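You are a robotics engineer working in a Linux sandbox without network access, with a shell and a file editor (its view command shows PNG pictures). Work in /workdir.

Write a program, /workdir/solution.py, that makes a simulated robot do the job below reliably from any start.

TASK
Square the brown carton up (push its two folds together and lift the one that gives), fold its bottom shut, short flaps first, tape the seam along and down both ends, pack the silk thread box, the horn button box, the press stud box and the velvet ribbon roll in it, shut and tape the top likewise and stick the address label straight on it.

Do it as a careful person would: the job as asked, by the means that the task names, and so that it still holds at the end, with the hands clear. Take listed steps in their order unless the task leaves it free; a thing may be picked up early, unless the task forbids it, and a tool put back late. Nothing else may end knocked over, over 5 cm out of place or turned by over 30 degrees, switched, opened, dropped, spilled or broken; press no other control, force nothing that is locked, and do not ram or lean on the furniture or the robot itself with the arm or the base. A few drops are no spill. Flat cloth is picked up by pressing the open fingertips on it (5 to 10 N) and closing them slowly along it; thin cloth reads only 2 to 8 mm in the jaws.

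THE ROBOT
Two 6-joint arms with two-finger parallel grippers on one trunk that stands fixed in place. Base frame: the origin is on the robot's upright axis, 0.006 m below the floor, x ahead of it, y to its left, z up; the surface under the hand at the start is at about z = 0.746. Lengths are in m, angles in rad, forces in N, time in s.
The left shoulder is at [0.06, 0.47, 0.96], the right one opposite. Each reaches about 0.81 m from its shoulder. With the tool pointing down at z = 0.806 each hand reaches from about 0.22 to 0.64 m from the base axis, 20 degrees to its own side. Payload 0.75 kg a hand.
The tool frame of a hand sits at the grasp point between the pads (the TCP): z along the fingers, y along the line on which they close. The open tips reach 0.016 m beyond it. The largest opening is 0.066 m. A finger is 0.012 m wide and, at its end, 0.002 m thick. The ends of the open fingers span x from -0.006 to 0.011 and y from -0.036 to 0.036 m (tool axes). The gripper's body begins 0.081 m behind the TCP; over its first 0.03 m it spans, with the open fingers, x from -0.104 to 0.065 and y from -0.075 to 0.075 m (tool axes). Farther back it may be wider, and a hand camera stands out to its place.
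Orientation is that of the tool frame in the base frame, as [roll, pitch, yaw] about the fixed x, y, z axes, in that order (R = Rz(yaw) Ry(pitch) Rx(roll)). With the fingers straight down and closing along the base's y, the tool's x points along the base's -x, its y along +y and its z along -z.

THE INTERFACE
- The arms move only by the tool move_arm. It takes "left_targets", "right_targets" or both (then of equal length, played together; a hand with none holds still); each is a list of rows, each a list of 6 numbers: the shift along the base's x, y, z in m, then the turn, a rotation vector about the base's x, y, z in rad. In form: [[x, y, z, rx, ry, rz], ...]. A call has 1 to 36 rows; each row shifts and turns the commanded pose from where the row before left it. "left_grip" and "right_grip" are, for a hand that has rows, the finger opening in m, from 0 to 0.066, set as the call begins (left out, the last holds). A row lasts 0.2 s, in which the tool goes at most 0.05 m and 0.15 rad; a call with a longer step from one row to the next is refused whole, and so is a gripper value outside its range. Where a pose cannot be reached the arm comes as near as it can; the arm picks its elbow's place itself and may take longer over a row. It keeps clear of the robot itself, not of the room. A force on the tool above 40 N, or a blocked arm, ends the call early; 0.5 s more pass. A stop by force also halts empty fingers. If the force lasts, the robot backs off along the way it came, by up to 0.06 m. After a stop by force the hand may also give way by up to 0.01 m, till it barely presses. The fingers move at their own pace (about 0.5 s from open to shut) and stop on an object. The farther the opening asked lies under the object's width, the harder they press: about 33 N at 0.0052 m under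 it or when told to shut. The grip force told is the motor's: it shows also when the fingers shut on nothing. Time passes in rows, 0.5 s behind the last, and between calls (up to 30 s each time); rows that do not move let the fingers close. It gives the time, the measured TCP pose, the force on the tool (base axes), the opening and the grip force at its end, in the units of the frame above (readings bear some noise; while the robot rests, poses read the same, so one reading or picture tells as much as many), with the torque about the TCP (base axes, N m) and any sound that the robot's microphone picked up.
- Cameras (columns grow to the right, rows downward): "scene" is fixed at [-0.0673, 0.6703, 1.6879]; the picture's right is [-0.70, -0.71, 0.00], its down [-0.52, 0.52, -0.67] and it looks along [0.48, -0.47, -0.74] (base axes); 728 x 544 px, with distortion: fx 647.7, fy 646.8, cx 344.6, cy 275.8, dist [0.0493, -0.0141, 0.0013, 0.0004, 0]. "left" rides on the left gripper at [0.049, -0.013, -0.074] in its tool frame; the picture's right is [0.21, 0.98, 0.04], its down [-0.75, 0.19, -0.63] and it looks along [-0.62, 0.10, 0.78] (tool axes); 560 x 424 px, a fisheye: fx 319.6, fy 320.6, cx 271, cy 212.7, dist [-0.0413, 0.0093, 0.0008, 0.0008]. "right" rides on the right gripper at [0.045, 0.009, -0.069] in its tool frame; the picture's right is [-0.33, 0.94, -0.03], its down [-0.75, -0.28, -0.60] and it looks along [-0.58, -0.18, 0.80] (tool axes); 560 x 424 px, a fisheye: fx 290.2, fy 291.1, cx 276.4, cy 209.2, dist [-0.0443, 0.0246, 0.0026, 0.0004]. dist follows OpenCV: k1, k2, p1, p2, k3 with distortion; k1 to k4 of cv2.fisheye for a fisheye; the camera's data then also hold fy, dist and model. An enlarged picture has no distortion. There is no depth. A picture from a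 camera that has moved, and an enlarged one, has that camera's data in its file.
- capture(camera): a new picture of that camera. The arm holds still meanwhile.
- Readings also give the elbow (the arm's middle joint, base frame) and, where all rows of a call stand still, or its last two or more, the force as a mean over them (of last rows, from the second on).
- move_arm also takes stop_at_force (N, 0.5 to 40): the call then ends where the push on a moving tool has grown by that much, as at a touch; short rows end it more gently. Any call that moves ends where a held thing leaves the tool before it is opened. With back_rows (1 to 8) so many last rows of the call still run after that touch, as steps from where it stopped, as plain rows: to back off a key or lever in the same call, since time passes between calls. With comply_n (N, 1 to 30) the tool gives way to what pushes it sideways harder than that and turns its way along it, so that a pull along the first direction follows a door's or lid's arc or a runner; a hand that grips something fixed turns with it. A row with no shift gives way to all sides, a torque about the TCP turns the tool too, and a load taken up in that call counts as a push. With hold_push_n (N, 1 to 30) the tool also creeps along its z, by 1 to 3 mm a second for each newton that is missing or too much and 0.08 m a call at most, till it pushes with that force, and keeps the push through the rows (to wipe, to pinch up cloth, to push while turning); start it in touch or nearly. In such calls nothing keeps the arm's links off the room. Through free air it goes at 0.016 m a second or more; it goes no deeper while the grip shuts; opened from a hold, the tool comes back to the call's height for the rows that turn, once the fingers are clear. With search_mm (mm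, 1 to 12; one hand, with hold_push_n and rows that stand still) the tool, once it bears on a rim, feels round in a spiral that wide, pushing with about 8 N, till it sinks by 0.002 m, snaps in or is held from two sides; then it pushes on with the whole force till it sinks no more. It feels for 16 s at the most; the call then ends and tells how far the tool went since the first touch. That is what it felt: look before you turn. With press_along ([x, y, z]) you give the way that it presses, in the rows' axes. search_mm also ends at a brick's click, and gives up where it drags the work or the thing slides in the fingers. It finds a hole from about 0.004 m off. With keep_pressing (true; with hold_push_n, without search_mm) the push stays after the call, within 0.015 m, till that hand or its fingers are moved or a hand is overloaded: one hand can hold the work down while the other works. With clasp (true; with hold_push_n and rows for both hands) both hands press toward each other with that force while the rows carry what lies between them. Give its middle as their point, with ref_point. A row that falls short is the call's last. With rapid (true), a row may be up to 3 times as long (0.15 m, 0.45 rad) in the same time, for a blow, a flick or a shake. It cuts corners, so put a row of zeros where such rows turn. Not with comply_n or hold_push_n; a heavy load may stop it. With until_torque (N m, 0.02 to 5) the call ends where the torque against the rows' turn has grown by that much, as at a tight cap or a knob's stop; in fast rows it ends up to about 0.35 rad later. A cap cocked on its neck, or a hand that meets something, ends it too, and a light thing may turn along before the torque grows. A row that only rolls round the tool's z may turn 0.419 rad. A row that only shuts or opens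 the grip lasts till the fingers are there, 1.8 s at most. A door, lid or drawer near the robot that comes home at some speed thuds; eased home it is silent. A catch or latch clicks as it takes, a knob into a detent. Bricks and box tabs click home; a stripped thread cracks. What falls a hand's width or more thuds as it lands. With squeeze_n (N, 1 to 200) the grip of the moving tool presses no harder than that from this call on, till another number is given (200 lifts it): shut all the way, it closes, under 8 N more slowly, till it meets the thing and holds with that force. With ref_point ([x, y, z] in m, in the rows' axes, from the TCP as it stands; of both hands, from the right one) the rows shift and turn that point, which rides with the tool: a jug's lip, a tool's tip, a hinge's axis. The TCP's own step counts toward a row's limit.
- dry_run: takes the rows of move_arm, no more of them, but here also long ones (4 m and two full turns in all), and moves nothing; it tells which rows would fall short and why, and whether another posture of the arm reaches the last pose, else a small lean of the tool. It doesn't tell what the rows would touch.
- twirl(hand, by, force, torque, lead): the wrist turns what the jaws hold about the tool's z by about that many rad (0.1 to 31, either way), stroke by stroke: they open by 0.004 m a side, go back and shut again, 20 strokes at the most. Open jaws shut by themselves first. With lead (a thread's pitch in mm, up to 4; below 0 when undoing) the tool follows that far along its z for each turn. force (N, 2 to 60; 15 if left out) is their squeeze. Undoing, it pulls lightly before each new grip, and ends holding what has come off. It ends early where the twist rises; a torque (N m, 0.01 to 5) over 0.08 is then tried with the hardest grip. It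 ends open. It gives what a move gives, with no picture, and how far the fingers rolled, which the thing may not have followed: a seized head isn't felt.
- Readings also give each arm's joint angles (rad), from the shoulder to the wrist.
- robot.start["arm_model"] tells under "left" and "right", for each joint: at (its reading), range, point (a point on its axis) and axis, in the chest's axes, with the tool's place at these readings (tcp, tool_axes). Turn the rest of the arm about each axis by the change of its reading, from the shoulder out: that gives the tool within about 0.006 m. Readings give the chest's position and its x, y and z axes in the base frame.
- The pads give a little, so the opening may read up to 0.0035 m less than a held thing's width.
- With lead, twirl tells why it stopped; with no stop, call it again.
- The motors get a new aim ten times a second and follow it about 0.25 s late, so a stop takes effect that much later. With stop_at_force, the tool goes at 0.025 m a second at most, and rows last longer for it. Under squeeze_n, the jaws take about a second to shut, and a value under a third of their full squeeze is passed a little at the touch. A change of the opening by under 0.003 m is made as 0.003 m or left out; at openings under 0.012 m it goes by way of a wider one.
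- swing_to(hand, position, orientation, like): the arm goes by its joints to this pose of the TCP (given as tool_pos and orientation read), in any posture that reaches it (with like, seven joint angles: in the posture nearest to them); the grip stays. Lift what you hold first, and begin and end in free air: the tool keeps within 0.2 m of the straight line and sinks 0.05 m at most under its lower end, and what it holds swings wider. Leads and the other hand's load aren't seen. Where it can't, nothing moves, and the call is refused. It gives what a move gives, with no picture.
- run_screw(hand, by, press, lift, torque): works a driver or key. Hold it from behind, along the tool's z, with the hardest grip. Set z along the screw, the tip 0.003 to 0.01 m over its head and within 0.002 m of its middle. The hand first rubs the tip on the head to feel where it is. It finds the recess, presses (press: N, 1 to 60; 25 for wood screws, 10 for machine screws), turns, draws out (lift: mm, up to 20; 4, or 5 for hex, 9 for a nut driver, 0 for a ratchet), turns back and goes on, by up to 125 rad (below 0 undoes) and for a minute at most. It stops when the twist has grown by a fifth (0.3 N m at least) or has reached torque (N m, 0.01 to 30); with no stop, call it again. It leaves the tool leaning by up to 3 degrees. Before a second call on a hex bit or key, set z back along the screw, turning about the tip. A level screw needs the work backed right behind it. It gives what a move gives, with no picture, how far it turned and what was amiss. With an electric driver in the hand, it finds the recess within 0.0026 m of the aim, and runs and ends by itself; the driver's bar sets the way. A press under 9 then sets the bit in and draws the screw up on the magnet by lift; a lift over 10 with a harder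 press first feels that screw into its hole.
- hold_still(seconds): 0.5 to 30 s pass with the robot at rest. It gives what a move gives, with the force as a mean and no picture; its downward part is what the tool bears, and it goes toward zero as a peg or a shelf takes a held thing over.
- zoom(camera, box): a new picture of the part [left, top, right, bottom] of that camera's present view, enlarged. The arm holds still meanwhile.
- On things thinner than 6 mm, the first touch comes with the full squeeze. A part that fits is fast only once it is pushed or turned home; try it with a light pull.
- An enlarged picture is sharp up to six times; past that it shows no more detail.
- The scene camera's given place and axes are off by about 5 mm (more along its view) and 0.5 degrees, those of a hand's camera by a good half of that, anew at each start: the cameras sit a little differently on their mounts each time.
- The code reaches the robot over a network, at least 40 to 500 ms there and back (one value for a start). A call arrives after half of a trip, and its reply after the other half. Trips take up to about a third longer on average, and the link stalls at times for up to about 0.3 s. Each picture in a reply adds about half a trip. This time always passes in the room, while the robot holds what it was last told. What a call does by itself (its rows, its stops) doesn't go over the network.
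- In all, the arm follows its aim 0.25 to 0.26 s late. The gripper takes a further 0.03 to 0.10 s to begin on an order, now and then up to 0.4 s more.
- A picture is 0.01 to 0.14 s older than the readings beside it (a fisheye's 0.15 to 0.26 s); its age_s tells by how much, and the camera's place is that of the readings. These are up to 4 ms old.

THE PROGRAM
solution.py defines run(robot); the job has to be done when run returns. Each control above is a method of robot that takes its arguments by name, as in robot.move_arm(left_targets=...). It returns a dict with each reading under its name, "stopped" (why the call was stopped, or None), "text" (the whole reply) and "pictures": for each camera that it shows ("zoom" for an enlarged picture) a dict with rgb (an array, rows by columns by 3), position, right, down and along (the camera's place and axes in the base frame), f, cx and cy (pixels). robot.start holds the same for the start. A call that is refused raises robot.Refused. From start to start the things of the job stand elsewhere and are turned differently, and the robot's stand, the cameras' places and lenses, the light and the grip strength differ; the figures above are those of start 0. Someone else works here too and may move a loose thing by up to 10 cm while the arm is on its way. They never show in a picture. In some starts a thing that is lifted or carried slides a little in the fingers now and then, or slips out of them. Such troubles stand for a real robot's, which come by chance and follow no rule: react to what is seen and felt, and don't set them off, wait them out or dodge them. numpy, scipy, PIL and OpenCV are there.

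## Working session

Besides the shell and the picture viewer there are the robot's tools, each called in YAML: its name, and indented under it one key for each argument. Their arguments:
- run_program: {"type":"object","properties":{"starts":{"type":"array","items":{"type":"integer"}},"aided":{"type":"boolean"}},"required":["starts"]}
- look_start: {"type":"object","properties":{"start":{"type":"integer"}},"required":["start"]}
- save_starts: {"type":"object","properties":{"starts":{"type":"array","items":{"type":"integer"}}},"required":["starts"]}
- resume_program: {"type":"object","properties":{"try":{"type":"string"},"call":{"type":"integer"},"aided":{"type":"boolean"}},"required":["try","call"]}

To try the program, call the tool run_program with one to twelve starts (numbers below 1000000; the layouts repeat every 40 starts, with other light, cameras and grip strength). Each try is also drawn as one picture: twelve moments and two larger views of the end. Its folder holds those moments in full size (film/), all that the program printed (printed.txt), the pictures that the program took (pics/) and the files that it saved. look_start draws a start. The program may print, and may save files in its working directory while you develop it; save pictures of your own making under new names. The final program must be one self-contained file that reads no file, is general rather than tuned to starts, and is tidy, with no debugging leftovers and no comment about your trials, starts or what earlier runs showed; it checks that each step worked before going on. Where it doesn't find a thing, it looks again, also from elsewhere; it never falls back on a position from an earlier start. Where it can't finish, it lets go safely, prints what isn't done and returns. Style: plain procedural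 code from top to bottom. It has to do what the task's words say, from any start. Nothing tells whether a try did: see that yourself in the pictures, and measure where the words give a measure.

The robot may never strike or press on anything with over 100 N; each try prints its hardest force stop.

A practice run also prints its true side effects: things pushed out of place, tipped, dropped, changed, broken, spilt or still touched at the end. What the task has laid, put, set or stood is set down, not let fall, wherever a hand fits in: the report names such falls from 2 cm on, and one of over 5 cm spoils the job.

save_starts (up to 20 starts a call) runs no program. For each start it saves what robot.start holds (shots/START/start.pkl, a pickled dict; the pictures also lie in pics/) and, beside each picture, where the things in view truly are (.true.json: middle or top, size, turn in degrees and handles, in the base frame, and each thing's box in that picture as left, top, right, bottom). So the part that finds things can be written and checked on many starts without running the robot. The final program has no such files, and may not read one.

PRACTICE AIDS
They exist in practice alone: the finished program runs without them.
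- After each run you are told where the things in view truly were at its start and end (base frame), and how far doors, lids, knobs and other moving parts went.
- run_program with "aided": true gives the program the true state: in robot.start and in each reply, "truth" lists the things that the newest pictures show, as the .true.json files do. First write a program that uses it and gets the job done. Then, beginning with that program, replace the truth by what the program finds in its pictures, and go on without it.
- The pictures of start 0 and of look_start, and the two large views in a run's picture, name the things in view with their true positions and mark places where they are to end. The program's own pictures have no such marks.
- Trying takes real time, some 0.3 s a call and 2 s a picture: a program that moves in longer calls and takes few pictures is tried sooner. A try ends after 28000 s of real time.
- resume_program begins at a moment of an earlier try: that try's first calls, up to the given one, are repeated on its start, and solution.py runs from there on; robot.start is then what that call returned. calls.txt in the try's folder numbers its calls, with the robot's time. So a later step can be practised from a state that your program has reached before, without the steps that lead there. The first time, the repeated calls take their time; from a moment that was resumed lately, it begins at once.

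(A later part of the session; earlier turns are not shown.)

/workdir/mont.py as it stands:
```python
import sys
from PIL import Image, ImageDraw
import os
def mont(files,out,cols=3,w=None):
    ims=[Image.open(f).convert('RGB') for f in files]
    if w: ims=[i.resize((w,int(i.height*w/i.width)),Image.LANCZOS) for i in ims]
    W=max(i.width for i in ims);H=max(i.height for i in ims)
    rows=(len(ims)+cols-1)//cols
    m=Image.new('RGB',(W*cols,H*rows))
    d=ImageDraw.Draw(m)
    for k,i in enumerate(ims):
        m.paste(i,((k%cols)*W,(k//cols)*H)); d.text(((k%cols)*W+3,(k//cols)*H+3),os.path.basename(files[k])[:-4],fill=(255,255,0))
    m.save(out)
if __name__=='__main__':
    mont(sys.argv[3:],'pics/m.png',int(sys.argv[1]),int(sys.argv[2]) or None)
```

```bash
cd /workdir && sed -n 381,740p src/5_job.py
```

```text
def fold_shut():
    """Fold the short flaps in, then the long ones over them, and leave the left hand pressing on the seam.
    A long flap jams on short ones that stand up, so one of those is creased far in and the other held down
    till the first long flap lies over both."""
    bend_short_flaps(105)
    see_carton()
    option = choose("fold the far flap", product((0.083,), (70, 60, 80, 50), (1, -1)),
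                    lambda option: margin("left", pinch_way(0, option, 60), 0.02, skip=FLAPS[:2], touch=("walls",)), 0.01)
    pinch({"left": pinch_way(0, option, 60)})
    back = push_flap("right", 1, upright(), 145, 0.038)
    wait(10)
    move(right=back)
    note_flaps({1: 82})
    back = push_flap("right", 3, slanting((90, 70, 110, 50), (-0.02, 0)), 105, 0.05)
    move(left=pinch_way(0, option, 60)[2:], turn=0.07)
    wait(5)
    move(left=pinch_way(0, option, 34)[-1:], turn=0.07)
    move(right=back)
    note_flaps({0: 33, 1: 86, 3: 86})
    back = push_flap("right", 2, slanting((70, 45, 90, 20), (0, 0.045)), 105, 0.045)
    note_carton(S["carton"][0] + (pose("left")[0] - aim("left")[0]) * [1, 1, 0], S["carton"][1], [33, 90, 90, 90])
    release({"left": pinch_way(0, option, 34)})
    hold_seam()
    move(right=back[-1:])
    note_flaps({0: 90})


# ---------------------------------------------------------------- taping

def hold_down(ways, opening, beside, force=10):
    """Pin the carton with the left hand, by the first of these ways that is clear of the blocks beside."""
    way = choose("hold the carton down", ways, lambda way: margin("left", way, opening, touch=CARTON, beside=beside))
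    travel("left", way, opening)
    settle("left")
    move(left=way[1:], step=0.008)
    pin("left", force)


def gun_way(turn, aside=0.0):
    """The poses in which the right hand comes down on the gun's handle. They keep the wrist from going straight."""
    g, k = S["gun"]
    return [(g + k @ (HANDLE - Y * aside) + Z * up, k @ spin(Z, turn) @ spin(X, turn / 2 + bank) @ tool(30, 0, 180))
            for up, bank in ((0.11, 8), (0.08, 8), (0.05, 6), (0.025, 3), (0, 0))]


def gun_turn(aside=0.0):
    return choose("reach the tape gun", (0, 3, 6, 9, 12), lambda turn: postures("right", gun_way(turn, aside))[0], 0.008, -0.005)


def take_gun():
    travel("right", gun_way(gun_turn()), 0.05)
    find_gun()
    way = gun_way(gun_turn())
    move(right=way[1:3])
    settle("right")
    move(right=way[3:], step=0.008)
    if not 0.017 < grip("right", 0.0, squeeze_n=200) < 0.027:
        raise Trouble("the tape gun's handle was missed")
    axes = tool(33, 0, 180).T
    S["held"]["right"], S["room"]["gun"] = gun_blocks(-axes @ HANDLE, axes), []
    S["roller"] = axes @ (ROLLER - HANDLE), axes
    move(right=way[3::-1], step=0.01)


def put_gun_back(aside):
    way = gun_way(gun_turn(aside), aside)
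    travel("right", way)
    move(right=way[1:4])
    settle("right")
    move(right=way[4:], step=0.006)
    grip("right", 0.05)
    hold("right")
    g, k = S["gun"]
    S["gun"] = g - k[:, 1] * aside, k
    S["room"]["gun"] = gun_blocks(*S["gun"])
    move(right=way[3::-1])


def roller_at(along, up, lean):
    """The hand's pose for the roller's middle at a place over the seam (mm), the handle trailing by lean."""
    c, k = S["carton"]
    offset, gun = S["roller"]
    m = k @ spin(X, lean) @ np.column_stack([-Z, -Y, -X]) @ gun.T
    return c + k @ [0, along / 1000, LID + up / 1000] - m @ offset, m


def taping_way():
    return [roller_at(*stop) for stop in ((-160, -30, 0), (-110, -40, 0), (-125, 26, 0), (-30, 1, 0), (60, 1, -20),
                                          (130, 26, -45), (140, -14, -55), (110, -42, -55), (145, -42, -25), (145, 50, -25))]


def roll_on(*stops, step=0.006):
    """Lead the roller through stops; tells what was heard."""
    move(right=[roller_at(*stop) for stop in stops], step=step, turn=0.06)
    return str(S["reply"].get("heard") or "")


def tape():
    """Lay one strip up the right end, along the seam and down the left end, while the left hand holds the carton."""
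    take_gun()
    c, k = S["carton"]
    top = c + Z * LID
    end = (HALF[1] + CARD / 2 + ROLLER_RADIUS) * 1000

    def gun_at(*stops):
        return [b for stop in stops for b in arm_blocks("right", posture("right", *roller_at(*stop)), 0.022)]

    travel("right", taping_way())
    find_roller()
    roll_on((-end - 12, -40, 0))
    settle("right")
    for depth in range(4, 33, 4):
        if "rip" in roll_on((depth - end, -40, 0)):
            break
    roll_on((depth + 3 - end, -40, 0), (depth + 3 - end, -12, 0))
    roll_on((-end - 4, -6, 0), (-end - 4, 26, 0), (-100, 26, 0), step=0.01)
    roll_on((-100, 1, 0), (-30, 1, 0))
    unpin("left")
    hold_down(([(top + k @ [sign * 0.058, y, z], k @ tool(tilt, -90 - sign * turn, roll)) for z in (0.03, -0.006)]
               for y, sign, tilt, turn, roll in
               product((0.045, 0.07, 0.085), (1, -1), (40, 50, 60, 70), (45, 35, 60, 25), (180, 0, 90, -90, 135, -135))),
              0.0, gun_at((-30, 12, 0), (20, 12, -10), (60, 12, -20), (110, 12, -30), (end, -40, -55)))
    roll_on((20, 1, -10), (60, 1, -20), (112, 2, -30))
    roll_on((end + 10, 26, -45), (end + 20, 15, -55), (end + 16, -14, -55), step=0.01)
    settle("right")
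    for depth in range(4, 41, 4):
        if "rip" in roll_on((end - depth, -14, -55)):
            break
    roll_on((end - depth - 3, -14, -55), (end - depth - 3, -42, -55))
    for lean in (-35, -25, -18):
        if "snap" in roll_on((end - depth + 4, -42, lean)):
            break
    roll_on((end + 25, -42, lean), (end + 25, 50, lean), (0, 70, -10), (-end, 70, 0), step=0.02)
    unpin("left")


# ---------------------------------------------------------------- turning over and packing

def turning_way(option):
    """The right hand's poses to pinch the lower near flap, to roll the carton over and to let it down."""
    yaw, tilt = option
    c, k = S["carton"]
    floor = S["board"][0][2]
    middle, _, half = closed_block(c, k)
    spot = np.array([-HALF[0], 0.022 - HALF[1], -0.102])
    p, m = c + k @ spot, k @ tool(tilt, 90, 0)
    pinching = [(p - k[:, 1] * 0.05 + Z * 0.03, m), (p - k[:, 1] * 0.045, m), (p, m)]
    lowering = []
    for part in np.linspace(1, 0, 7):
        level = spin(Z, yaw * part) @ S["place"][1]
        edge = np.r_[S["place"][0][:2], floor - 0.005] + level[:, 1] * HALF[1]
        lowering.append((edge + level @ spin(X, (tilt - 90) * part) @ (spot * [-1, 1, -1] + [0, -HALF[1], LID]),
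                         level @ tool(45 + 45 * part, 90, 180)))
    goal = lowering[0][0] - lowering[0][1] @ m.T @ (p - middle)
    rolling = []
    for part in np.linspace(0, 1, 13):
        heading = np.interp(part, [0, 1], [heading_of(m[:, 2]), heading_of(lowering[0][1][:, 2])])
        turned = tool(min(90, tilt + 60 * part), heading, 180 * part)
        centre = middle + (goal - middle) * part
        centre[2] = floor + np.abs((turned @ m.T @ k)[2]) @ half + 0.04
        rolling.append((centre + turned @ m.T @ (p - middle), turned))
    return pinching, rolling, lowering


def lifted_off(p, m):
    return p + Z * 0.06, tool(30, heading_of(m[:, 2]), 180)


def turning_margin(option):
    pinching, rolling, lowering = turning_way(option)
    bare = margin("right", [*pinching, *rolling, *lowering, lifted_off(*lowering[-1])], 0.02, skip=CARTON)
    hold("right", [closed_block(*S["carton"])], pinching[-1])
    laden = margin("right", rolling, skip=CARTON)
    hold("right")
    return min(bare, laden)


def turn_over():
    """Pinch the right end of the lower near flap while the left hand holds the carton, roll the carton over
    onto its left edge, and let it swivel down in the pinch."""
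    c, k = S["carton"]
    option = choose("turn the carton over", product((-15, -30, 0, -45), (55, 50, 45)), turning_margin, 0.008)
    pinching, rolling, lowering = turning_way(option)
    travel("right", pinching + rolling + lowering, 0.036)
    hold_down(([(c + k @ [-0.055, y, LID + z], m) for z in (0.03, -0.006)] for y, (_, m) in
               product((0.03, 0.06, 0.08), slanting((-90, -110, -70, -130)))), 0.0, resting("right"), 20)
    go("right", *pinching[1])
    settle("right")
    go("right", *pushing("right", *pinching[2], k[:, 1] * 5), step=0.008)
    nip("right")
    go("right", *pinching[2])
    unpin("left")
    rest("left")
    move(right=rolling + lowering[:1], step=0.015)
    move(right=lowering, step=0.008)
    grip("right", 0.02)
    go("right", *lifted_off(*lowering[-1]), step=0.015)
    note_carton(np.r_[S["place"][0][:2], S["board"][0][2] + LID], S["place"][1], [0, 0, 0, 10])


def open_up():
    """Crease all four flaps outward, so that a hand will fit inside."""
    bend_short_flaps(-55)
    see_carton()
    push_pair((0, slanting((-90, -110, -70, -130), (0, 0.06))), (2, slanting((70, 45, 90, 20), (0, 0.04))), -65)


def fetch(name):
    """Get one of the goods into the right hand; the left one brings it over if it lies too far."""
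    def handy():
        return max(grasp_margin("right", name, at) for at in list(grasps(name))[:10 * (6 if "roll" in name else 1)]) > 0.008

    if not handy():
        pick("left", name)
        spots = board_spots(lambda p: max(np.linalg.norm(p - SHOULDER["left"]) - 0.03, np.linalg.norm(p - SHOULDER["right"])))
        set_down("left", name, spots[:250], handy)
        rest("left")
    pick("right", name)


def pack(name, across, along):
    """Set one of the goods down in a quarter of the carton, the hand leaning toward the middle."""
    fetch(name)
    c, k = S["carton"]

    def way(option):
        y, m = option
        p, m = lowered("right", c + k @ [across * 0.035, along * y, 2 * CARD - LID], m)
        return [(p - k[:, 1] * along * back + Z * up, m) for back, up in ((0.015, 0.19), (0.015, 0.09), (0.005, 0.05), (0, 0.015), (0, 0))]

    options = [(y, k @ spin(Y, -across * bank) @ spin(X, along * pitch) @ spin(Z, turn) @ S["held"]["right"][0][1].T)
               for y, pitch, bank, turn in product((0.044, 0.04), (10, 5, 15, 0, 20), (15, 12, 18, 21), (90, -90))]
    poses = way(choose(f"pack the {name}", options,
                       lambda option: margin("right", way(option), width("right") + 0.008, touch=("board",)), 0.01, -0.004))
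    travel("right", poses)
    move(right=poses[1:3], step=0.02)
    settle("right")
    move(right=poses[3:], step=0.008)
    let_go("right", name)
    del S["room"][name]
    move(right=poses[3::-1], step=0.015)


# ---------------------------------------------------------------- the label

def stick_label():
    """Peel the label off its feeder with the left hand, lay it along the seam and press it on with the right."""
    watch("left", S["label"][0], 0.3)
    find_label()
    edge, b = S["label"][0] - S["label"][1][:, 0] * 0.057, S["label"][1]
    c, k = S["carton"]
    top = c + Z * LID

    def taking(option):
        tilt, turn, roll = option
        m = b @ spin(Y, tilt) @ tool(90, turn, roll)
        p = edge + b[:, 0] * 0.014
        return [(p - m[:, 2] * 0.04 + Z * 0.05, m), (p - m[:, 2] * 0.035, m), (p, m), (p + Z * 0.04 - b[:, 0] * 0.012, m), (p + Z * 0.11, m)]

    def laying(option):
        tilt, turn, roll = option
        m = k @ spin(Z, -90) @ spin(Y, tilt) @ tool(90, turn, roll)
        return [(top + k @ [0, y, z], m) for y, z in ((0.055, 0.11), (0.055, 0.06), (0.055, 0.016), (0.1, 0.022), (0.13, 0.07))]

    options = [((take, turn, roll), (lay, turn, roll)) for turn, take, lay, roll in product((0, -15, 15, -30), (20, 28, 36), (35, 42, 50, 28), (90, -90))]
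    take, lay = choose("stick the label on", options, lambda both: min(
        margin("left", taking(both[0]), 0.024, touch=("label", "feeder")),
        margin("left", laying(both[1]), 0.012, touch=CARTON)))
    poses = taking(take)
    travel("left", poses, 0.024)
    go("left", *poses[1])
    settle("left")
    go("left", *poses[2], step=0.006)
    grip("left", 0.0, squeeze_n=200)
    move(left=poses[3:], step=0.005)
    del S["room"]["label"]
    p, m = aim("left")
    hold("left", [block(p, b @ spin(Y, take[0] + 15), (0, -38, -10), (105, 38, 10))])
    poses = laying(lay)
    travel("left", poses)
    settle("left")
    move(left=poses[1:3], step=0.006)
    hold("left")

    def dab(y, m):
        return [(top + k @ [0, y, z], m) for z in (0.04, -0.01, 0.04)]

    m = choose("press the label on", (k @ tool(*v) for v in product((20, 30, 10), (90, 60, 120, 30), (0, 180, 90, -90))),
               lambda m: margin("right", dab(-0.01, m)[:2], touch=CARTON, beside=resting("left")))
    travel("right", dab(-0.01, m), 0.0)
    go("right", top + k @ [0, -0.01, 0], step=0.008)
    pin("right", 8)
    grip("left", 0.012)
    move(left=poses[3:], step=0.005)
    rest("left")
    unpin("right")
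    for y in (0.015, 0.04, 0.06, -0.035):
        move(right=dab(y, m), step=0.01)


def job(stage):
    S["held"] = {side: [] for side in SIDES}
    if stage("survey"):
        for side in SIDES:
            take_up(side)
        survey()
        S["place"] = work_place()
    if stage("room"):
        make_room()
    if stage("square"):
        find_flat()
        square_up()
    if stage("stand"):
        rest("left", "right")
        stand_up(*find_lying())
    if stage("brace"):
        see_carton()
        brace()
    if stage("fold1"):
        see_carton()
        fold_shut()
    if stage("tape1"):
        rest("right")
        find_carton("right")
        tape()
        put_gun_back(0.04)
    if stage("turn"):
        see_carton()
        turn_over()
    if stage("open"):
        see_carton()
        open_up()
    for name, place in zip(GOODS, ((1, 1), (-1, 1), (-1, -1), (1, -1))):
        if stage(name.split()[0]):
            see_carton()
            pack(name, *place)
    if stage("fold2"):
        see_carton()
        fold_shut()
    if stage("tape2"):
        rest("right")
        find_carton("right")
        tape()
        put_gun_back(-0.04)
    if stage("label"):
        see_carton()
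        stick_label()
        see_carton()
    stage("end")
```

```bash
cd /workdir && cat dev/h.py dev/aid.py dev/dry.py; for f in s.sh d.sh w.sh q.sh p.sh b.sh r.py; do echo "--- $f"; cat $f; done
```

```text
from scipy.optimize import least_squares
import pickle, os, time, traceback, warnings
warnings.simplefilter('ignore')
np.set_printoptions(precision=4,suppress=True,linewidth=200)
D=DEG
DOWN=np.diag([-1.,1,-1])
VERB=[1]
class Wrap:
    def __init__(s,r,n): s.r=r; s.n=n; s.Refused=r.Refused; s.start=r.start; s.f=open('state.pkl','wb'); s.last=None; s.mid=False
    def dump(s):
        if s.last and VERB[0]:
            r=S['reply']; k,kw=s.last; o=''
            for h in SIDES:
                if h+'_targets' in kw or kw.get('hand')==h:
                    a,b=pose(h); p,m=aim(h)
                    o+=f"{h[0].upper()}{(a*1000).round().astype(int)} e{((a-p)*1000).round().astype(int)} {np.degrees(np.linalg.norm(rotvec(b@m.T))):.0f}d F{np.round(r[h+'_contact_force']).astype(int)} g{r[h+'_grip_width']*1000:.1f} "
            if o and not s.mid: print(s.n,' '.join(o.split()),r['stopped'] or '','REACH' if 'out of reach' in r['text'] else '',*[f'{k}: {v}' for k,v in r.items() if not k.startswith(('left_','right_','chest')) and 'allow' not in k and 'stop' not in k and k not in('stopped','text','time','arm_model','truth','pictures')],tline())
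        s.last=None
        d={k:v for k,v in S.items() if k not in('robot','shots','fresh')}
        if 'scene' in d: d['scene']={k:v for k,v in d['scene'].items() if k not in('rgb','shade','slopes','free','robot')}
        d['reply']=d['reply']; d['reply']={k:v for k,v in d['reply'].items() if k not in('pictures','truth')}
        pickle.dump((s.n,d),s.f); s.f.flush()
    def __getattr__(s,k):
        def f(**kw):
            s.dump(); assert not S['reply'].get('stopped') or S.get('stops_ok'); s.n+=1; r=getattr(s.r,k)(**kw); s.last=(k,kw); s.mid=len(kw.get('left_targets',kw.get('right_targets',[])))==36 and not r['stopped']; truth(r); return r
        return f
def truth(r):
    S.setdefault('fresh',{}).update({t['name']:t for t in r.get('truth',[])})
    S.setdefault('T',{}).update({t['name']:t for t in r.get('truth',[])})
    for t in r.get('truth',[]):
        if t['name'].endswith('wall'): S['wall']=180-t['now'] if 'back' in t['name'] else t['now']
def tline():
    o=f"| W{S.get('wall',0):.0f} "; T=S['T']
    for n in sorted(T):
        t=T[n]
        if 'now' in t:
            if abs(t['now'])>2.5 and 'wall' not in n: o+=''.join(w[0] for w in n.split()[2:4]).upper()+f"={t['now']:.0f} "
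        elif n in('brown carton','red tape gun')[:S.get('tn',1)]: o+=f"{n.split()[-1][0]}{[round(1000*v) for v in t.get('centre',t.get('top'))]} y{t.get('yaw'):.0f} t{t.get('tilt')} ".replace(', ',',')
    if o==S.get('tline'): return ''
    S['tline']=o
    return o
def say(*a):
    S['robot'].dump(); print('  ',*a,tline())
def load_state():
    f=open(f'/workdir/runs/{RESUME[0]}/state.pkl','rb'); o=None
    try:
        while True:
            i,d=pickle.load(f)
            if i==int(RESUME[1]) and (o is None or d.get('staged')==i and o.get('stagename')!=d.get('stagename')): o=d
    except EOFError: return o
def run(robot):
    n=0; S['reply']=robot.start
    for s in SIDES: S[s]={}; reset_aim(s)
    if RESUME:
        n=int(RESUME[1]); f=open(f'/workdir/runs/{RESUME[0]}/state.pkl','rb')
        d=load_state()
        if 'r' in d:
            for s in SIDES: p,m=d.pop(s); reset_aim(s,(p+m@TIP,m))
            d.pop('r')
        S.update(d); S['reply']=robot.start
        if 'errors' in S: note_errors(S['errors']); S['scene']['free']=np.zeros((544,728)); S['place']=S.get('place') or work_place()
    else: S['cam']={k:v for k,v in robot.start['pictures']['scene'].items() if k!='rgb'}
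    S['robot']=Wrap(robot,n); truth(robot.start)
    try: main(S['robot'])
    except Exception: S['robot'].dump(); print("\n".join(l for l in traceback.format_exc().split("\n") if l.startswith("  File") or not l.startswith(" "))[-500:])
    finally: S['robot'].dump(); print('END',S['robot'].n,round(S['reply']['time'])); print(' '*3000)
def peek(p,half=0.2):
    c=S['scene']; uv=project(c,p); h=half*c['f']/np.dot(np.array(p)-c['position'],c['along'])
    w=h*4/3; u=np.clip(uv[0],w,728-w); v=np.clip(uv[1],h,544-h)
    return S['robot'].zoom(camera='scene',box=[int(max(0,u-w)),int(max(0,v-h)),int(min(728,u+w)),int(min(544,v+h))])
def cap(c='scene'): return S['robot'].capture(camera=c)
def variant(starts):
    b=np.array(S['T']['black project board']['centre'][:2])
    P={0:(.469,-.283),1:(.419,-.157),2:(.42,-.164),3:(.522,-.234),4:(.483,-.283),5:(.483,-.093),6:(.469,-.148),7:(.45,-.178),8:(.485,-.198),9:(.441,-.153),10:(.464,-.194),11:(.482,-.305),12:(.403,-.207),13:(.39,-.405),14:(.479,-.331),15:(.482,-.172),16:(.479,-.136),17:(.504,-.105),18:(.456,-.226),19:(.458,-.123)}
    return int(np.argmin([np.linalg.norm(b-P[s]) for s in starts]))
def wall(): return S['wall']
def ang(n): return S['T'][f'brown carton {n} flap']['now']
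def tboard():
    b=S['T']['black project board']; return np.array(b['centre'])+Z*0.006,rot(Z*(b['yaw']+90)*D)
def tcarton():
    """middle of the walls; axes: x front->back wall, y right->left wall, z toward the bottom flaps"""
    c={k:np.array(S['T'][('brown carton '+k).strip()]['centre']) for k in('','back wall','left wall','right wall')}
    y=unit(c['left wall']-c['right wall']); x=c['back wall']-c['']; x=unit(x-y*(x@y))
    return sum(c.values())/4,np.column_stack([x,y,np.cross(x,y)])
def flat():
    t=S['T']['brown carton left wall']; i=S['T']['brown carton inside']; C=rot(Z*(i['yaw']+90)*D)
    o=np.array(t['centre'])+C@[0,0.075,0]; o[2]=S['T']['black project board']['foot_top_z'][1]
    return o,C
def sync():
    for s in SIDES: take_up(s)
def cstate():
    c,K=tcarton(); say('carton',(c*1000).round(),'x',K[:,0].round(2),'z',K[:,2].round(2))
def qs(side,p,m): print(side,posture(side,p,m))
def gunframe():
    o,B=tboard(); return o+B@[0.007,-0.321,0],B@rot(Z*10*D)
def lean(tilt, heading=90):
    """The direction that is tilt degrees from straight down, toward a heading."""
    t, h = tilt * DEG, heading * DEG
    return np.array([np.sin(t) * np.cos(h), np.sin(t) * np.sin(h), -np.cos(t)])


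def lab():
    t=S['T']['address label']; say('label',t['centre'],t['yaw'],t['tilt'],t['foot_top_z'])

def tblock(n):
    t=S['T'][n]; return [(np.array(t['centre']),rot(Z*t['yaw']*D),np.array(t['size'])/2)]
def I(v): return str(np.round(v).astype(int).tolist()).replace(' ','')
def skew(): return S['board'][0]-tboard()[0]
def dry_survey():
    o,B=S['board']=tboard(); S['gun']=gunframe(); S['label']=o+B@[.08,.3,.075],B
    S['room']={'board':[block(o,B,(-200,-600,-100),(600,600,0))],'feeder':[block(o,B,(42,240,0),(165,360,76))],'label':[block(o,B,(22,262,72),(137,338,77))],
      'leaflet':[block(o+B@[0.2,0,-0.012],B@rot(Y*30*D),(0,-280,0),(100,340,300))],'gun':gun_blocks(*gunframe())}
    for n in GOODS: S['room'][n]=tblock(n)
    S['flat']=flat() if 'brown carton left wall' in S['T'] else (o+B@[0.005,0.18,0],B); dry_find_flat()
def dry_find_flat(): S['room']['walls']=[block(*S['flat'],(-126,-362,0),(126,0,12))]
def dry_find_lying(): return *S['room']['walls'][0][:2],0
def off_survey(r): return 'board',I((S['board'][0]-tboard()[0])*1000),'zero',I(ZERO['left']*1000),I(ZERO['right']*1000)
def off_find_flat(r): return I((S['flat'][0]-skew()-flat()[0])*1000),
def off_find_gun(r): t=S['T']['red tape gun']; return I((S['gun'][0]-skew()-t['centre']+Z*.029)*1000),round(heading_of(S['gun'][1][:,0])-t['yaw'])
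def off_find_label(r): return I((S['label'][0]-skew()-S['T']['address label']['centre'])*1000),
def off_find_good(r,n,side):
    a,b=S['room'][n][0],tblock(n)[0]; return n[:5],I((a[0]-skew()-b[0])*1000),round((heading_of(a[1][:,0])-S['T'][n]['yaw']+90)%180-90)*('roll' not in n),I((a[2]-b[2])*2000),'t',S['T'][n]['tilt']
def off_find_lying(r): return I((r[0]-skew()-tcarton()[0])*1000),round(r[2])
def off_find_carton(r,*a):
    c,k=S['carton']; up=c[2]-S['board'][0][2]>0.08; names=('back','left','front','right') if up else ('front','left','back','right'); F=S['fresh']; e=[]; f=[]
    for i,n in enumerate(names):
        w='brown carton'+('' if n=='front' else f' {n} wall'); fl=f"brown carton {n} {'bottom' if up else 'top'} flap"
        if w in F: e.append((wall_frame(c,k,i,S['shear'])[0]-skew()-F[w]['centre'])[:2]*1000)
        f.append(f"{S['flaps'][i]:.0f}"+('?' if fl not in F else f"({F[fl]['now']:.0f})" if abs(F[fl]['now']-S['flaps'][i])>3 else ''))
    return I(np.mean(e,0)),round(np.abs(e).max()),'at',I((c-S['place'][0])[:2]*1000),round(heading_of(S['place'][1].T@k[:,0])),'sh',round(S['shear']),'fl',*f
def off_find_roller(r):
    t=S['T']['red tape gun']; p,m=pose('right'); G0=m@S['roller'][1]
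    h=np.array(t['handles'][0]) if 'handles' in t else None
    def res(v):
        G=rot(v)@G0; r=[np.arccos(G[2,2])-t['tilt']*D,np.cross(G[:,0],[np.cos(t['yaw']*D),np.sin(t['yaw']*D),0])[2],*(v*0.02)]
        return r+(list((h-t['centre']-G@[-0.094,-0.017,0])/0.095) if h is not None else list(np.cross(G[:,1],G0[:,1])*0.2))
    s=least_squares(res,np.zeros(3)); G=rot(s.x)@G0; R=t['centre']+G@[0.141,-0.051,0]+skew()
    return I(np.degrees(rotvec(G0.T@G))),I(S['carton'][1].T@(p+m@S['roller'][0]-R)*1000),'slip',I(np.degrees(rotvec(S['roller'][1]@tool(33,0,180))))
_fit=fit; _best_fit=best_fit; LAST={}
def fit(model,*a):
    r=_fit(model,*a); LAST.update(m=model,r=r); return r
def best_fit(model,*a):
    r=_best_fit(model,*a); LAST.update(m=model,r=r); return r
def overlay(name):
    ims=[]
    for c,e,b in LAST['m'](LAST['r'][0]):
        sc=480/c['rgb'].shape[1]; im=cv2.resize((255*(c['rgb']/255.)**0.7).astype(np.uint8),(480,round(c['rgb'].shape[0]*sc)),interpolation=cv2.INTER_AREA)
        for u in (project(c,e[in_view(c,e[:,0],b),0])+0.5)*sc-0.5: cv2.circle(im,tuple(np.rint(u*16).astype(int).tolist()),10,(0,255,0),-1,cv2.LINE_AA,4)
        ims.append(cv2.resize(im,(480,362)))
    cv2.imwrite(f"v{S['robot'].n:03d}_{name}.jpg",np.hstack(ims)[:,:,::-1])
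def hook(name):
    f=globals()[name]
    def g(*a):
        if DRY: return globals().get('dry_'+name,lambda *a:None)(*a)
        S['fresh']={}; t=time.process_time(); LAST.clear()
        try: r=f(*a)
        finally:
            if LAST: overlay(name[5:])
        try: o=globals()['off_'+name](r,*a)
        except Exception as e: o=(str(r)[:30] if name!='find_board' else '',)
        say(name[5:],*((f"q{LAST['r'][2].mean():.2f}/{len(LAST['r'][2])}",) if LAST else ()),*o,*([f'{time.process_time()-t:.0f}s'] if time.process_time()-t>8 else [])); return r
    globals()[name]=g
for _n in [n for n in globals() if n=='survey' or n.startswith(('find_','seen_'))]: hook(_n)
STAGES='survey room square stand brace fold1 tape1 turn open silk horn press velvet fold2 tape2 label end'.split()
class Done(Exception): pass
def staged(first='survey',last='end'):
    def stage(n):
        if STAGES.index(n)<STAGES.index(first): return False
        S.update(staged=S['robot'].n,stagename=n); S['robot'].dump(); print('STAGE',n,'at',S['robot'].n)
        if STAGES.index(n)>STAGES.index(last): raise Done
        return True
    try: job(stage)
    except Done: pass
_choose=choose
def choose(what,options,score,enough=0.015,least=0.002):
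    t=time.time(); b=_choose(what,options,score,enough,least); s=score(b)
    if s<enough or time.time()-t>3: print(f'   TIGHT {what}: {s*1000:.0f} ({time.time()-t:.0f}s)')
    return b
_margin=margin; CALLS=[]
def margin(side,poses,opening=0.0,near=None,**o):
    v=_margin(side,poses,opening,near,**o); CALLS.append((v,side,poses,opening,near,o)); del CALLS[:-1500]; return v
def explain(side,poses,opening,near,o):
    global LOW,HIGH
    out=[]; bad=0
    for j,at in enumerate(poses):
        lo,hi=LOW,HIGH; LOW,HIGH=lo-9,hi+9; q=posture(side,*at); LOW,HIGH=lo,hi; qq=postures(side,poses)[1]; q=qq[j] if qq else q
        if q is None: d=np.linalg.norm(at[0]-at[1]@(Z*HAND+TIP)-SHOULDER[side]); out.append(f'far{d*1000:.0f}'); bad=max(bad,d-0.59); continue
        s=np.minimum(q-LOW,HIGH-q); c={f'q{s.argmin()}={q[s.argmin()]:.2f}':slack(side,q)}; sk=set(S['room'])
        c['robot']=clearance(side,q,opening,skip=sk,beside=o.get('beside',()))
        if near: c['near']=clearance(side,q,opening,skip=sk,near=near[j])
        for n in S['room']:
            if n not in o.get('skip',()): c[n]=clearance(side,q,opening,skip=sk-{n},touch=o.get('touch',()))
        n=min(c,key=c.get); out.append(f'{n}:{c[n]*1000:.0f}' if c[n]<0.012 else f'({q[3]:.1f},{q[4]:.1f},{q[5]:.1f})' if j in(0,len(poses)-1) else '.'); bad=max(bad,0.012-c[n])
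    return bad,side[0]+' z'+str(poses[0][1][:,2].round(2))+' '+' '.join(out)
def why(n=3):
    for side in SIDES:
        for b,t in sorted(explain(*c[1:]) for c in CALLS if c[1]==side and c[0]<0.012)[:n]: print('   WHY',t)
_choose2=choose
def choose(what,options,score,enough=0.015,least=0.002):
    if not isinstance(options,type(x for x in ())) or 'flaps' not in what and 'turn the' not in what: CALLS.clear()
    try: b=_choose2(what,options,score,enough,least)
    except Trouble:
        if os.environ.get('W'): why()
        raise
    finally: CALLS.clear()
    if os.environ.get('W') and score(b)<enough: why(1)
    return b
_move=move
def slowly(n):
    """split the next moves into single poses, for n calls"""
    global move
    left=[n]
    def f(l=None,r=None,**k):
        l=k.pop('left',l); r=k.pop('right',r)
        if k.get('step')==0.045: return _move(l,r,**k)
        for i in range(len(l or r)):
            _move(l and [l[i]],r and [r[i]],**k); left[0]-=1
            if left[0]==0: peek(S['carton'][0]+Z*0.08,0.13); raise Done
        return True
    move=f
import sys,os,io,contextlib,json,glob
os.chdir('/tmp'); G={}; exec(compile(open('/workdir/solution.py').read(),'/workdir/solution.py','exec'),G); globals().update(G)
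class Fake:
    class Refused(Exception): pass
    def __init__(s,start):
        if RESUME:
            f=open(f'/workdir/runs/{RESUME[0]}/state.pkl','rb')
            while True:
                i,d=pickle.load(f)
                if i==int(RESUME[1]): break
            s.start=d.get('reply',d.get('r'))
        else:
            s.start=pickle.load(open(f'/workdir/shots/{start}/start.pkl','rb')); s.start['truth']=sum([(lambda t:t if isinstance(t,list) else t['things'])(json.load(open(f))) for f in glob.glob(f'/workdir/shots/{start}/pics/*.true.json')],[])
        s.r=dict(s.start,stopped=None,text=''); s.cmd={}
    def put(s,h,p,m,near):
        s.cmd[h]=p,m; s.r[h+'_tool_pos']=p; s.r[h+'_orientation']=Rotation.from_matrix(m).as_euler('xyz')
        lo,hi=G['LOW'],G['HIGH']; G['LOW'],G['HIGH']=lo-1,hi+1; b0=BASE[h]; BASE[h]=SHOULDER[h],np.eye(3); q=posture(h,p+m@TIP,m,np.sign(near[4])); BASE[h]=b0; G['LOW'],G['HIGH']=lo,hi
        if q is not None: s.r[h+'_joint angles']=np.insert(q*MIRROR[h],2,0)
    def move_arm(s,**k):
        s.r=dict(s.r)
        for h in SIDES:
            if h+'_targets' in k:
                p,m=s.cmd.get(h,(S[h]['sent'][0]-S[h]['sent'][1]@TIP,S[h]['sent'][1]))
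                for r in k[h+'_targets']: p=p+r[:3]; m=rot(r[3:])@m
                s.put(h,p,m,sys._getframe(2).f_locals['arms'][h]['q']); n=len(k[h+'_targets'])
                if h+'_grip' in k:
                    w=0.003; tip=p+m@TIP
                    if 'gun' in S and np.linalg.norm(tip-gun_way(0)[-1][0])<0.01: w=0.0216
                    for g in GOODS:
                        if g in S.get('room',{}) and distance(tip[None],S['room'][g])<0: w=2*S['room'][g][0][2][1]
                    s.r[h+'_grip_width']=max(w,k[h+'_grip'])
        s.r['time']+=0.2*n+0.8
        return s.r
    def swing_to(s,hand,position,orientation,like):
        s.r=dict(s.r); s.put(hand,np.array(position),Rotation.from_euler('xyz',orientation).as_matrix(),np.delete(like,2)*MIRROR[hand]); return s.r
    def __getattr__(s,k): return lambda **kw:s.r
o=io.StringIO(); G['DRY']=True; G['lead']=lambda *a:np.zeros(6)
with contextlib.redirect_stdout(o): run(Fake(int(sys.argv[1]) if len(sys.argv)>1 else 7))
t=o.getvalue().strip().split('\n'); print('\n'.join(l[:200] for l in (t if os.environ.get('V') else [l for l in t[-12:] if 'File' not in l or ' in ' in l and not any(w in l for w in (' run',' main',' staged',' job',' choose'))] if any('Trouble' in l or 'Error' in l for l in t) else t[-1:]) if '^^' not in l))
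--- s.sh
# sh s.sh RUN FIRST LAST  (resume at a stage)   |  ST=n sh s.sh - survey LAST
cd /workdir; echo "def main(robot):
    for n in ('long flaps','short flaps'): S.get('room',{}).pop(n,0)
    staged('$2','${3:-end}')" > dev/t.py
if [ "$1" = - ]; then sh b.sh; else r=$(basename $(ls -d runs/$1* | head -1)); n=$(grep "STAGE $2 at" runs/$r/printed.txt | awk '{print $4}'); echo "resume $r $n"; sh b.sh $r $n; fi
--- d.sh
cd /workdir; for s in $*; do echo "$s: $(V=1 python3 dev/dry.py $s | grep -E 'TIGHT|Trouble|Error|STAGE|END|MISSING' | awk '/STAGE/{st=$2;next}{printf "[%s] %s; ",st,$0}' | sed -E 's/ +/ /g; s/TIGHT //g; s/ \(0s\)//g')"; done
--- w.sh
cd /workdir; W=1 V=1 python3 dev/dry.py $1 | grep -E 'WHY|TIGHT|Trouble|Error|STAGE|File' | grep -vE ' in (run|main|staged|job|choose)' | sed -E 's/ +/ /g' | tail -${2:-12} | cut -c1-260
--- q.sh
cd /workdir; sh p.sh "$@" | sed -E 's/ e\[[^]]*\]//g; s/W(89|90) //; s/ t90//' | cut -c1-${C:-150}
--- p.sh
cd /workdir; n=$(ls -d runs/* | tail -1 | cut -d_ -f1); for d in ${n}_*; do echo "== $d"; grep -v '^ *$' $d/printed.txt | grep -v ' File ' | awk '!/^[0-9]+ [LR]\[/ || /\||heard|stopped|REACH/ || ENVIRON["A"]' | grep -E "${1:-.}" | tail -${2:-70} | sed -E "s/ g0.0//g; s/ [BFLR]B=90//g; s/ [0-9]d//g; s/\[ +/[/g; s/ +/ /g; s/ \(the readings.*measured one//" | cut -c1-200; done
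--- b.sh
cd /workdir; (echo "RESUME='$1 $2'.split(); DRY=False"; cat src/*.py dev/h.py dev/aid.py dev/t.py) > solution.py; python3 dev/dry.py $ST
--- r.py
import sys
def rep(f,*pairs):
    s=open('/workdir/'+f).read()
    for a,b in zip(pairs[::2],pairs[1::2]):
        if s.count(a)!=1: print('!!',s.count(a),'matches:',a[:70]); continue
        s=s.replace(a,b)
    open('/workdir/'+f,'w').write(s)
def fun(f,new):
    """replace top-level functions by name (or append)"""
    import re
    s=open('/workdir/'+f).read()
    for part in re.split(r'\n\n\n(?=def )',new.strip('\n')):
        name=re.match(r'def (\w+)',part).group(1); m=re.search(r'^def '+name+r'\(.*?(?=\n\n\n|\n?\Z)',s,re.S|re.M)
        s=s[:m.start()]+part+s[m.end():] if m else s.rstrip('\n')+'\n\n\n'+part+'\n'
    open('/workdir/'+f,'w').write(s)
J='src/5_job.py'
```

```bash
cd /workdir && cat vt.py; grep -v '^ *$' runs/089_start7/printed.txt | awk '/STAGE tape1/{f=1} f' | head -50 | cut -c1-170; ls runs/089_start7 runs/089_start7/pics | head -60
```

```text
import pickle,glob,sys,json,time,os
for _f in sorted(glob.glob('/workdir/src/*.py')): exec(compile(open(_f).read(),_f,'exec'))
np.set_printoptions(precision=2,suppress=True,linewidth=200)
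def rdir(run): return glob.glob(f'/workdir/runs/{run}' + ('' if 'start' in run else '*'))[0]
def states(run):
    f=open(rdir(run)+'/state.pkl','rb'); o={}
    while True:
        try: i,d=pickle.load(f); o[i]=d
        except EOFError: return o
def loadpic(f):
    c=json.load(open(f[:-4]+'.json')); c={k:(np.array(v) if isinstance(v,list) else v) for k,v in c.items()}
    c['rgb']=cv2.imread(f)[:,:,::-1].copy(); return c
def draw(views,scale=1,col=(0,255,0),ims=None):
    out=[]
    for i,(c,e,b) in enumerate(views):
        im=ims[i] if ims else cv2.resize((255*(c['rgb']/255.)**0.7).astype(np.uint8),None,fx=scale,fy=scale)
        s=in_view(c,e[:,0],b)
        for u in (project(c,e[s,0])+0.5)*scale-0.5: cv2.circle(im,tuple(np.rint(u*16).astype(int).tolist()),14,col,-1,cv2.LINE_AA,4)
        out.append(im)
    return out
def tile(ims,cols=3,w=None):
    w=w or ims[0].shape[1]; ims=[cv2.resize(i,(w,round(i.shape[0]*w/i.shape[1])),interpolation=cv2.INTER_AREA) for i in ims]; h=max(i.shape[0] for i in ims)
    o=np.zeros((h*-(-len(ims)//cols),w*cols,3),np.uint8)
    for j,i in enumerate(ims): o[j//cols*h:j//cols*h+i.shape[0],j%cols*w:(j%cols+1)*w]=i
    cv2.imwrite('/workdir/pics/m.png',o[:,:,::-1])
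def shot(s):
    r=pickle.load(open(f'/workdir/shots/{s}/start.pkl','rb')); T={}
    for f in glob.glob(f'/workdir/shots/{s}/pics/*.true.json'):
        t=json.load(open(f)); T.update({x['name']:x for x in (t if isinstance(t,list) else t['things'])})
    S.update(reply=r,T=T,held={h:[] for h in SIDES}); note_errors(np.zeros(42))
    return [prepared(n,p) for n,p in r['pictures'].items()]
def tb():
    b=S['T']['black project board']; return np.r_[np.array(b['centre'])+Z*0.006,(b['yaw']+90)*DEG]
def tour(run):
    st=states(run); pics=[l.split() for l in open(rdir(run)+'/printed.txt') if l.startswith('PIC')]
    files=[f for f in sorted(glob.glob(rdir(run)+'/pics/*.png')) if '000_' not in f and 'scene' not in f][-len(pics):]
    def get(j):
        d=st[int(pics[j][1])]; S.update(reply=d['reply'],T=d['T']); return prepared(pics[j][2],loadpic(files[j]))
    return get
def ortho(c,o,m,xr,yr,z,res=0.5):
    y,x=np.mgrid[yr[1]:yr[0]:-res,xr[0]:xr[1]:res]; im=sample((255*(c['rgb']/255.)**.7).astype(np.uint8),project(c,o+np.stack([x,y,x*0+z],-1)@m.T/1000))
    for gx in range(-(-xr[0]//20)*20,xr[1],20):
        u=int((gx-xr[0])/res); cv2.putText(im,str(gx),(u-10,10),0,0.35,(255,255,0),1)
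        for gy in range(-(-yr[0]//20)*20,yr[1],20):
            v=int((yr[1]-gy)/res); cv2.drawMarker(im,(u,v),(0,255,255),cv2.MARKER_CROSS,4); cv2.putText(im,str(gy),(1,v+3),0,0.35,(255,255,0),1)
    return im
STAGE tape1 at 205
206 R[ 246 -312 1093] e[-1 1 1] 0d F[ 1 1 -4] g66.0   
   carton q0.47/821 [1,1] 2 at [11,7] -1 sh 1 fl 90 99(90) 88 83(90) | W91 c[350,-215,879] y-57 t90 BB=90 FB=90 FT=4 LB=90 RB=90 
211 R[ 392 -518 881] e[0 1 2] 0d F[0 0 4] g49.8   
   gun q0.69/175 [-2,0,2] -1 
216 R[ 391 -520 822] e[-1 0 2] 0d F[-1 -1 2] g49.8   
217 R[ 391 -520 820] e[0 0 0] 0d F[-1 -1 2] g49.8   
218 R[ 390 -520 772] e[-1 0 2] 0d F[1 1 2] g49.8   
219 R[ 391 -518 772] e[0 1 2] 0d F[-2 -2 3] g21.6   
220 R[ 388 -519 877] e[-3 1 -3] 1d F[ 1 0 -9] g21.6   
222 R[ 527 -329 1071] e[-1 2 -5] 1d F[ 0 -1 -2] g21.6   | W90 c[350,-215,879] y-57 t90 BB=90 FB=90 FT=4 LB=90 RB=90 
   roller q0.23/33 [0,22,0] [-71,1,-9] slip [0,0,0] 
226 R[ 513 -306 1059] e[-1 2 -8] 1d F[10 2 -2] g21.6   
227 R[ 513 -307 1066] e[-1 0 -1] 0d F[ 9 3 -2] g21.6   
228 R[ 506 -297 1066] e[ 1 -3 -1] 1d F[ 9 0 -2] g21.6   | W90 c[351,-215,879] y-57 t90 BB=90 FB=90 FT=4 LB=90 RB=90 
229 R[ 505 -294 1066] e[ 2 -4 -1] 1d F[10 -1 -2] g21.6   
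230 R[ 503 -292 1066] e[ 2 -5 -1] 2d F[10 -1 -2] g21.9   
231 R[ 502 -290 1065] e[ 3 -6 -2] 2d F[11 -2 -3] g21.9   
232 R[ 500 -287 1065] e[ 3 -7 -1] 2d F[10 -2 -4] g21.9   | W90 c[351,-215,880] y-57 t90 BB=90 FB=90 FT=4 LB=90 RB=90 
233 R[ 498 -285 1066] e[ 3 -8 -1] 2d F[11 -3 -3] g21.9   | W90 c[350,-214,880] y-57 t90 BB=90 FB=90 FT=4 LB=90 RB=90 
234 R[ 496 -281 1065] e[ 3 -7 -2] 2d F[11 -2 -3] g22.2   
235 R[ 494 -278 1065] e[ 4 -7 -1] 3d F[11 -3 -2] g22.2   | W90 c[350,-213,881] y-57 t90 BB=90 FB=90 FT=4 LB=90 RB=90 
236 R[ 491 -273 1090] e[ 3 -5 -5] 2d F[ 4 -3 -10] g22.5   | W90 c[348,-210,884] y-57 t90 BB=90 FB=90 FT=4 LB=90 RB=90 
237 R[ 496 -280 1126] e[ 0 1 -6] 1d F[ 9 2 -2] g21.6   | W90 c[351,-214,879] y-57 t90 BB=90 FB=90 FT=4 LB=90 RB=90 
238 R[ 458 -221 1116] e[-1 0 8] 1d F[7 2 5] g21.6   | W90 c[353,-213,879] y-57 t90 BB=90 FB=90 FT=4 LB=90 RB=90 
239 L[ 370 -107 954] e[-1 -1 0] 1d F[ 0 -1 -3] g66.0   | W90 c[353,-213,879] y-57 t90 BB=86 FB=70 FT=4 LB=90 RB=89 
240 L[368 -77 988] e[ 1 1 -6] 0d F[ 6 -8 -2] g66.0   | W90 c[353,-212,879] y-57 t90 BB=86 FB=53 FT=4 LB=90 RB=89 
241 L[367 -76 983] e[ 0 1 -4] 1d F[-1 2 2] g66.0   
243 L[ 438 -104 961] e[-1 1 1] 0d F[-10 8 1] g0.0   | W90 c[353,-212,879] y-57 t90 BB=85 FB=53 FT=4 LB=89 RB=89 
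244 L[ 441 -105 937] e[ 2 0 14] 1d F[1 1 9] g0.0   | W90 c[352,-213,879] y-57 t90 BB=88 FB=53 FT=4 LB=90 RB=90 
245 L[ 441 -106 936] e[ 2 -1 12] 2d F[ 1 1 12] g0.0   
247 R[ 334 -23 1107] e[ 0 -1 4] 1d F[-1 -5 0] g24.0   | W90 c[353,-212,879] y-57 t90 BB=90 FB=53 FT=4 LB=90 RB=90 
248 R[ 282 54 1036] e[-3 0 -9] 1d F[-1 1 -1] g21.6   | W90 c[353,-212,879] y-57 t90 BB=87 FB=53 FT=4 LB=90 RB=90 
249 R[ 286 55 1046] e[1 1 0] 0d F[ 0 1 -8] g21.6   
250 R[ 292 40 1044] e[-4 2 -1] 1d F[-2 15 -4] g21.9   
251 R[ 292 38 1043] e[-6 4 -2] 1d F[-1 15 -4] g21.9   
252 R[ 294 35 1043] e[-6 5 -2] 2d F[-3 16 -4] g22.2   
253 R[ 295 32 1043] e[-7 5 -2] 2d F[-2 15 -5] g22.5   | W90 c[354,-213,879] y-57 t90 BB=87 FB=53 FT=4 LB=90 RB=90 
254 R[ 298 29 1043] e[-7 5 -3] 2d F[-2 15 -4] g22.8   | W91 c[354,-214,879] y-57 t90 BB=87 FB=53 FT=4 LB=90 RB=90 
255 R[ 299 26 1042] e[-8 6 -3] 2d F[-3 15 -4] g22.8   | W92 c[357,-217,879] y-57 t90 BB=87 FB=53 FT=4 LB=90 RB=89 
256 R[ 298 24 1044] e[-10 7 -2] 3d F[-3 17 -3] g22.8   
257 R[ 299 22 1045] e[-12 8 -1] 3d F[-3 18 -4] g23.1   | W92 c[358,-218,879] y-57 t90 BB=87 FB=53 FT=4 LB=90 RB=89 
258 R[ 300 19 1047] e[-13 9 2] 3d F[-5 18 -3] g23.4   | W92 c[358,-219,879] y-56 t90 BB=86 FB=53 FT=4 LB=90 RB=89 
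259 R[ 301 17 1049] e[-14 10 3] 4d F[-5 17 -2] g23.4   | W92 c[359,-220,879] y-56 t90 BB=86 FB=53 FT=4 LB=90 RB=89 
260 R[ 306 14 1022] e[-11 9 5] 3d F[-6 9 3] g24.9   | W92 c[362,-223,879] y-55 t90 BB=87 FB=53 FT=4 LB=90 RB=89 
261 R[ 331 -27 1052] e[-10 7 0] 2d F[-2 13 -1] g24.9   | W92 c[378,-233,879] y-49 t90 BB=90 FB=53 FT=4 LB=90 RB=90 
262 R[ 346 -50 1068] e[-11 8 6] 3d F[-4 13 2] g24.9   | W92 c[378,-233,879] y-49 t90 BB=90 FB=52 FT=4 LB=90 RB=90 
263 R[ 358 -68 1077] e[-11 9 10] 3d F[-1 13 5] g24.9   | W92 c[378,-233,879] y-49 t90 BB=90 FB=48 FT=4 LB=90 RB=90 
264 R[ 506 -296 1172] e[-1 1 -5] 1d F[-7 -1 -8] g21.9   | W92 c[379,-233,879] y-49 t90 BB=88 FB=48 FT=4 LB=90 RB=90 
265 L[ 443 -103 952] e[ 4 2 -2] 1d F[ 1 -1 -5] g0.0   | W90 c[376,-235,879] y-47 t90 BB=53 FB=48 FT=4 LB=88 RB=87 
runs/089_start7:
calls.txt
film
film.png
pics
printed.txt
solution.py
state.pkl
v140_lying.jpg
v154_carton.jpg
v168_carton.jpg
v181_carton.jpg
v210_carton.jpg
v215_gun.jpg
v225_roller.jpg
v279_carton.jpg

runs/089_start7/pics:
171_left.json
171_left.png
172_right.json
172_right.png
173_zoom.json
173_zoom.png
186_left.json
186_left.png
187_right.json
187_right.png
188_zoom.json
188_zoom.png
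202_left.json
202_left.png
203_right.json
203_right.png
204_zoom.json
204_zoom.png
217_left.json
217_left.png
218_right.json
218_right.png
219_zoom.json
219_zoom.png
249_left.json
249_left.png
250_right.json
250_right.png
251_zoom.json
251_zoom.png
255_left.json
255_left.png
256_right.json
256_right.png
257_zoom.json
257_zoom.png
267_right.json
267_right.png
268_zoom.json
268_zoom.png
323_left.json
323_left.png
```

```bash
cd /workdir && python3 mont.py 2 640 runs/089_start7/pics/267_right.png runs/089_start7/pics/268_zoom.png runs/089_start7/pics/256_right.png runs/089_start7/pics/257_zoom.png
```

```text
(no output)
```

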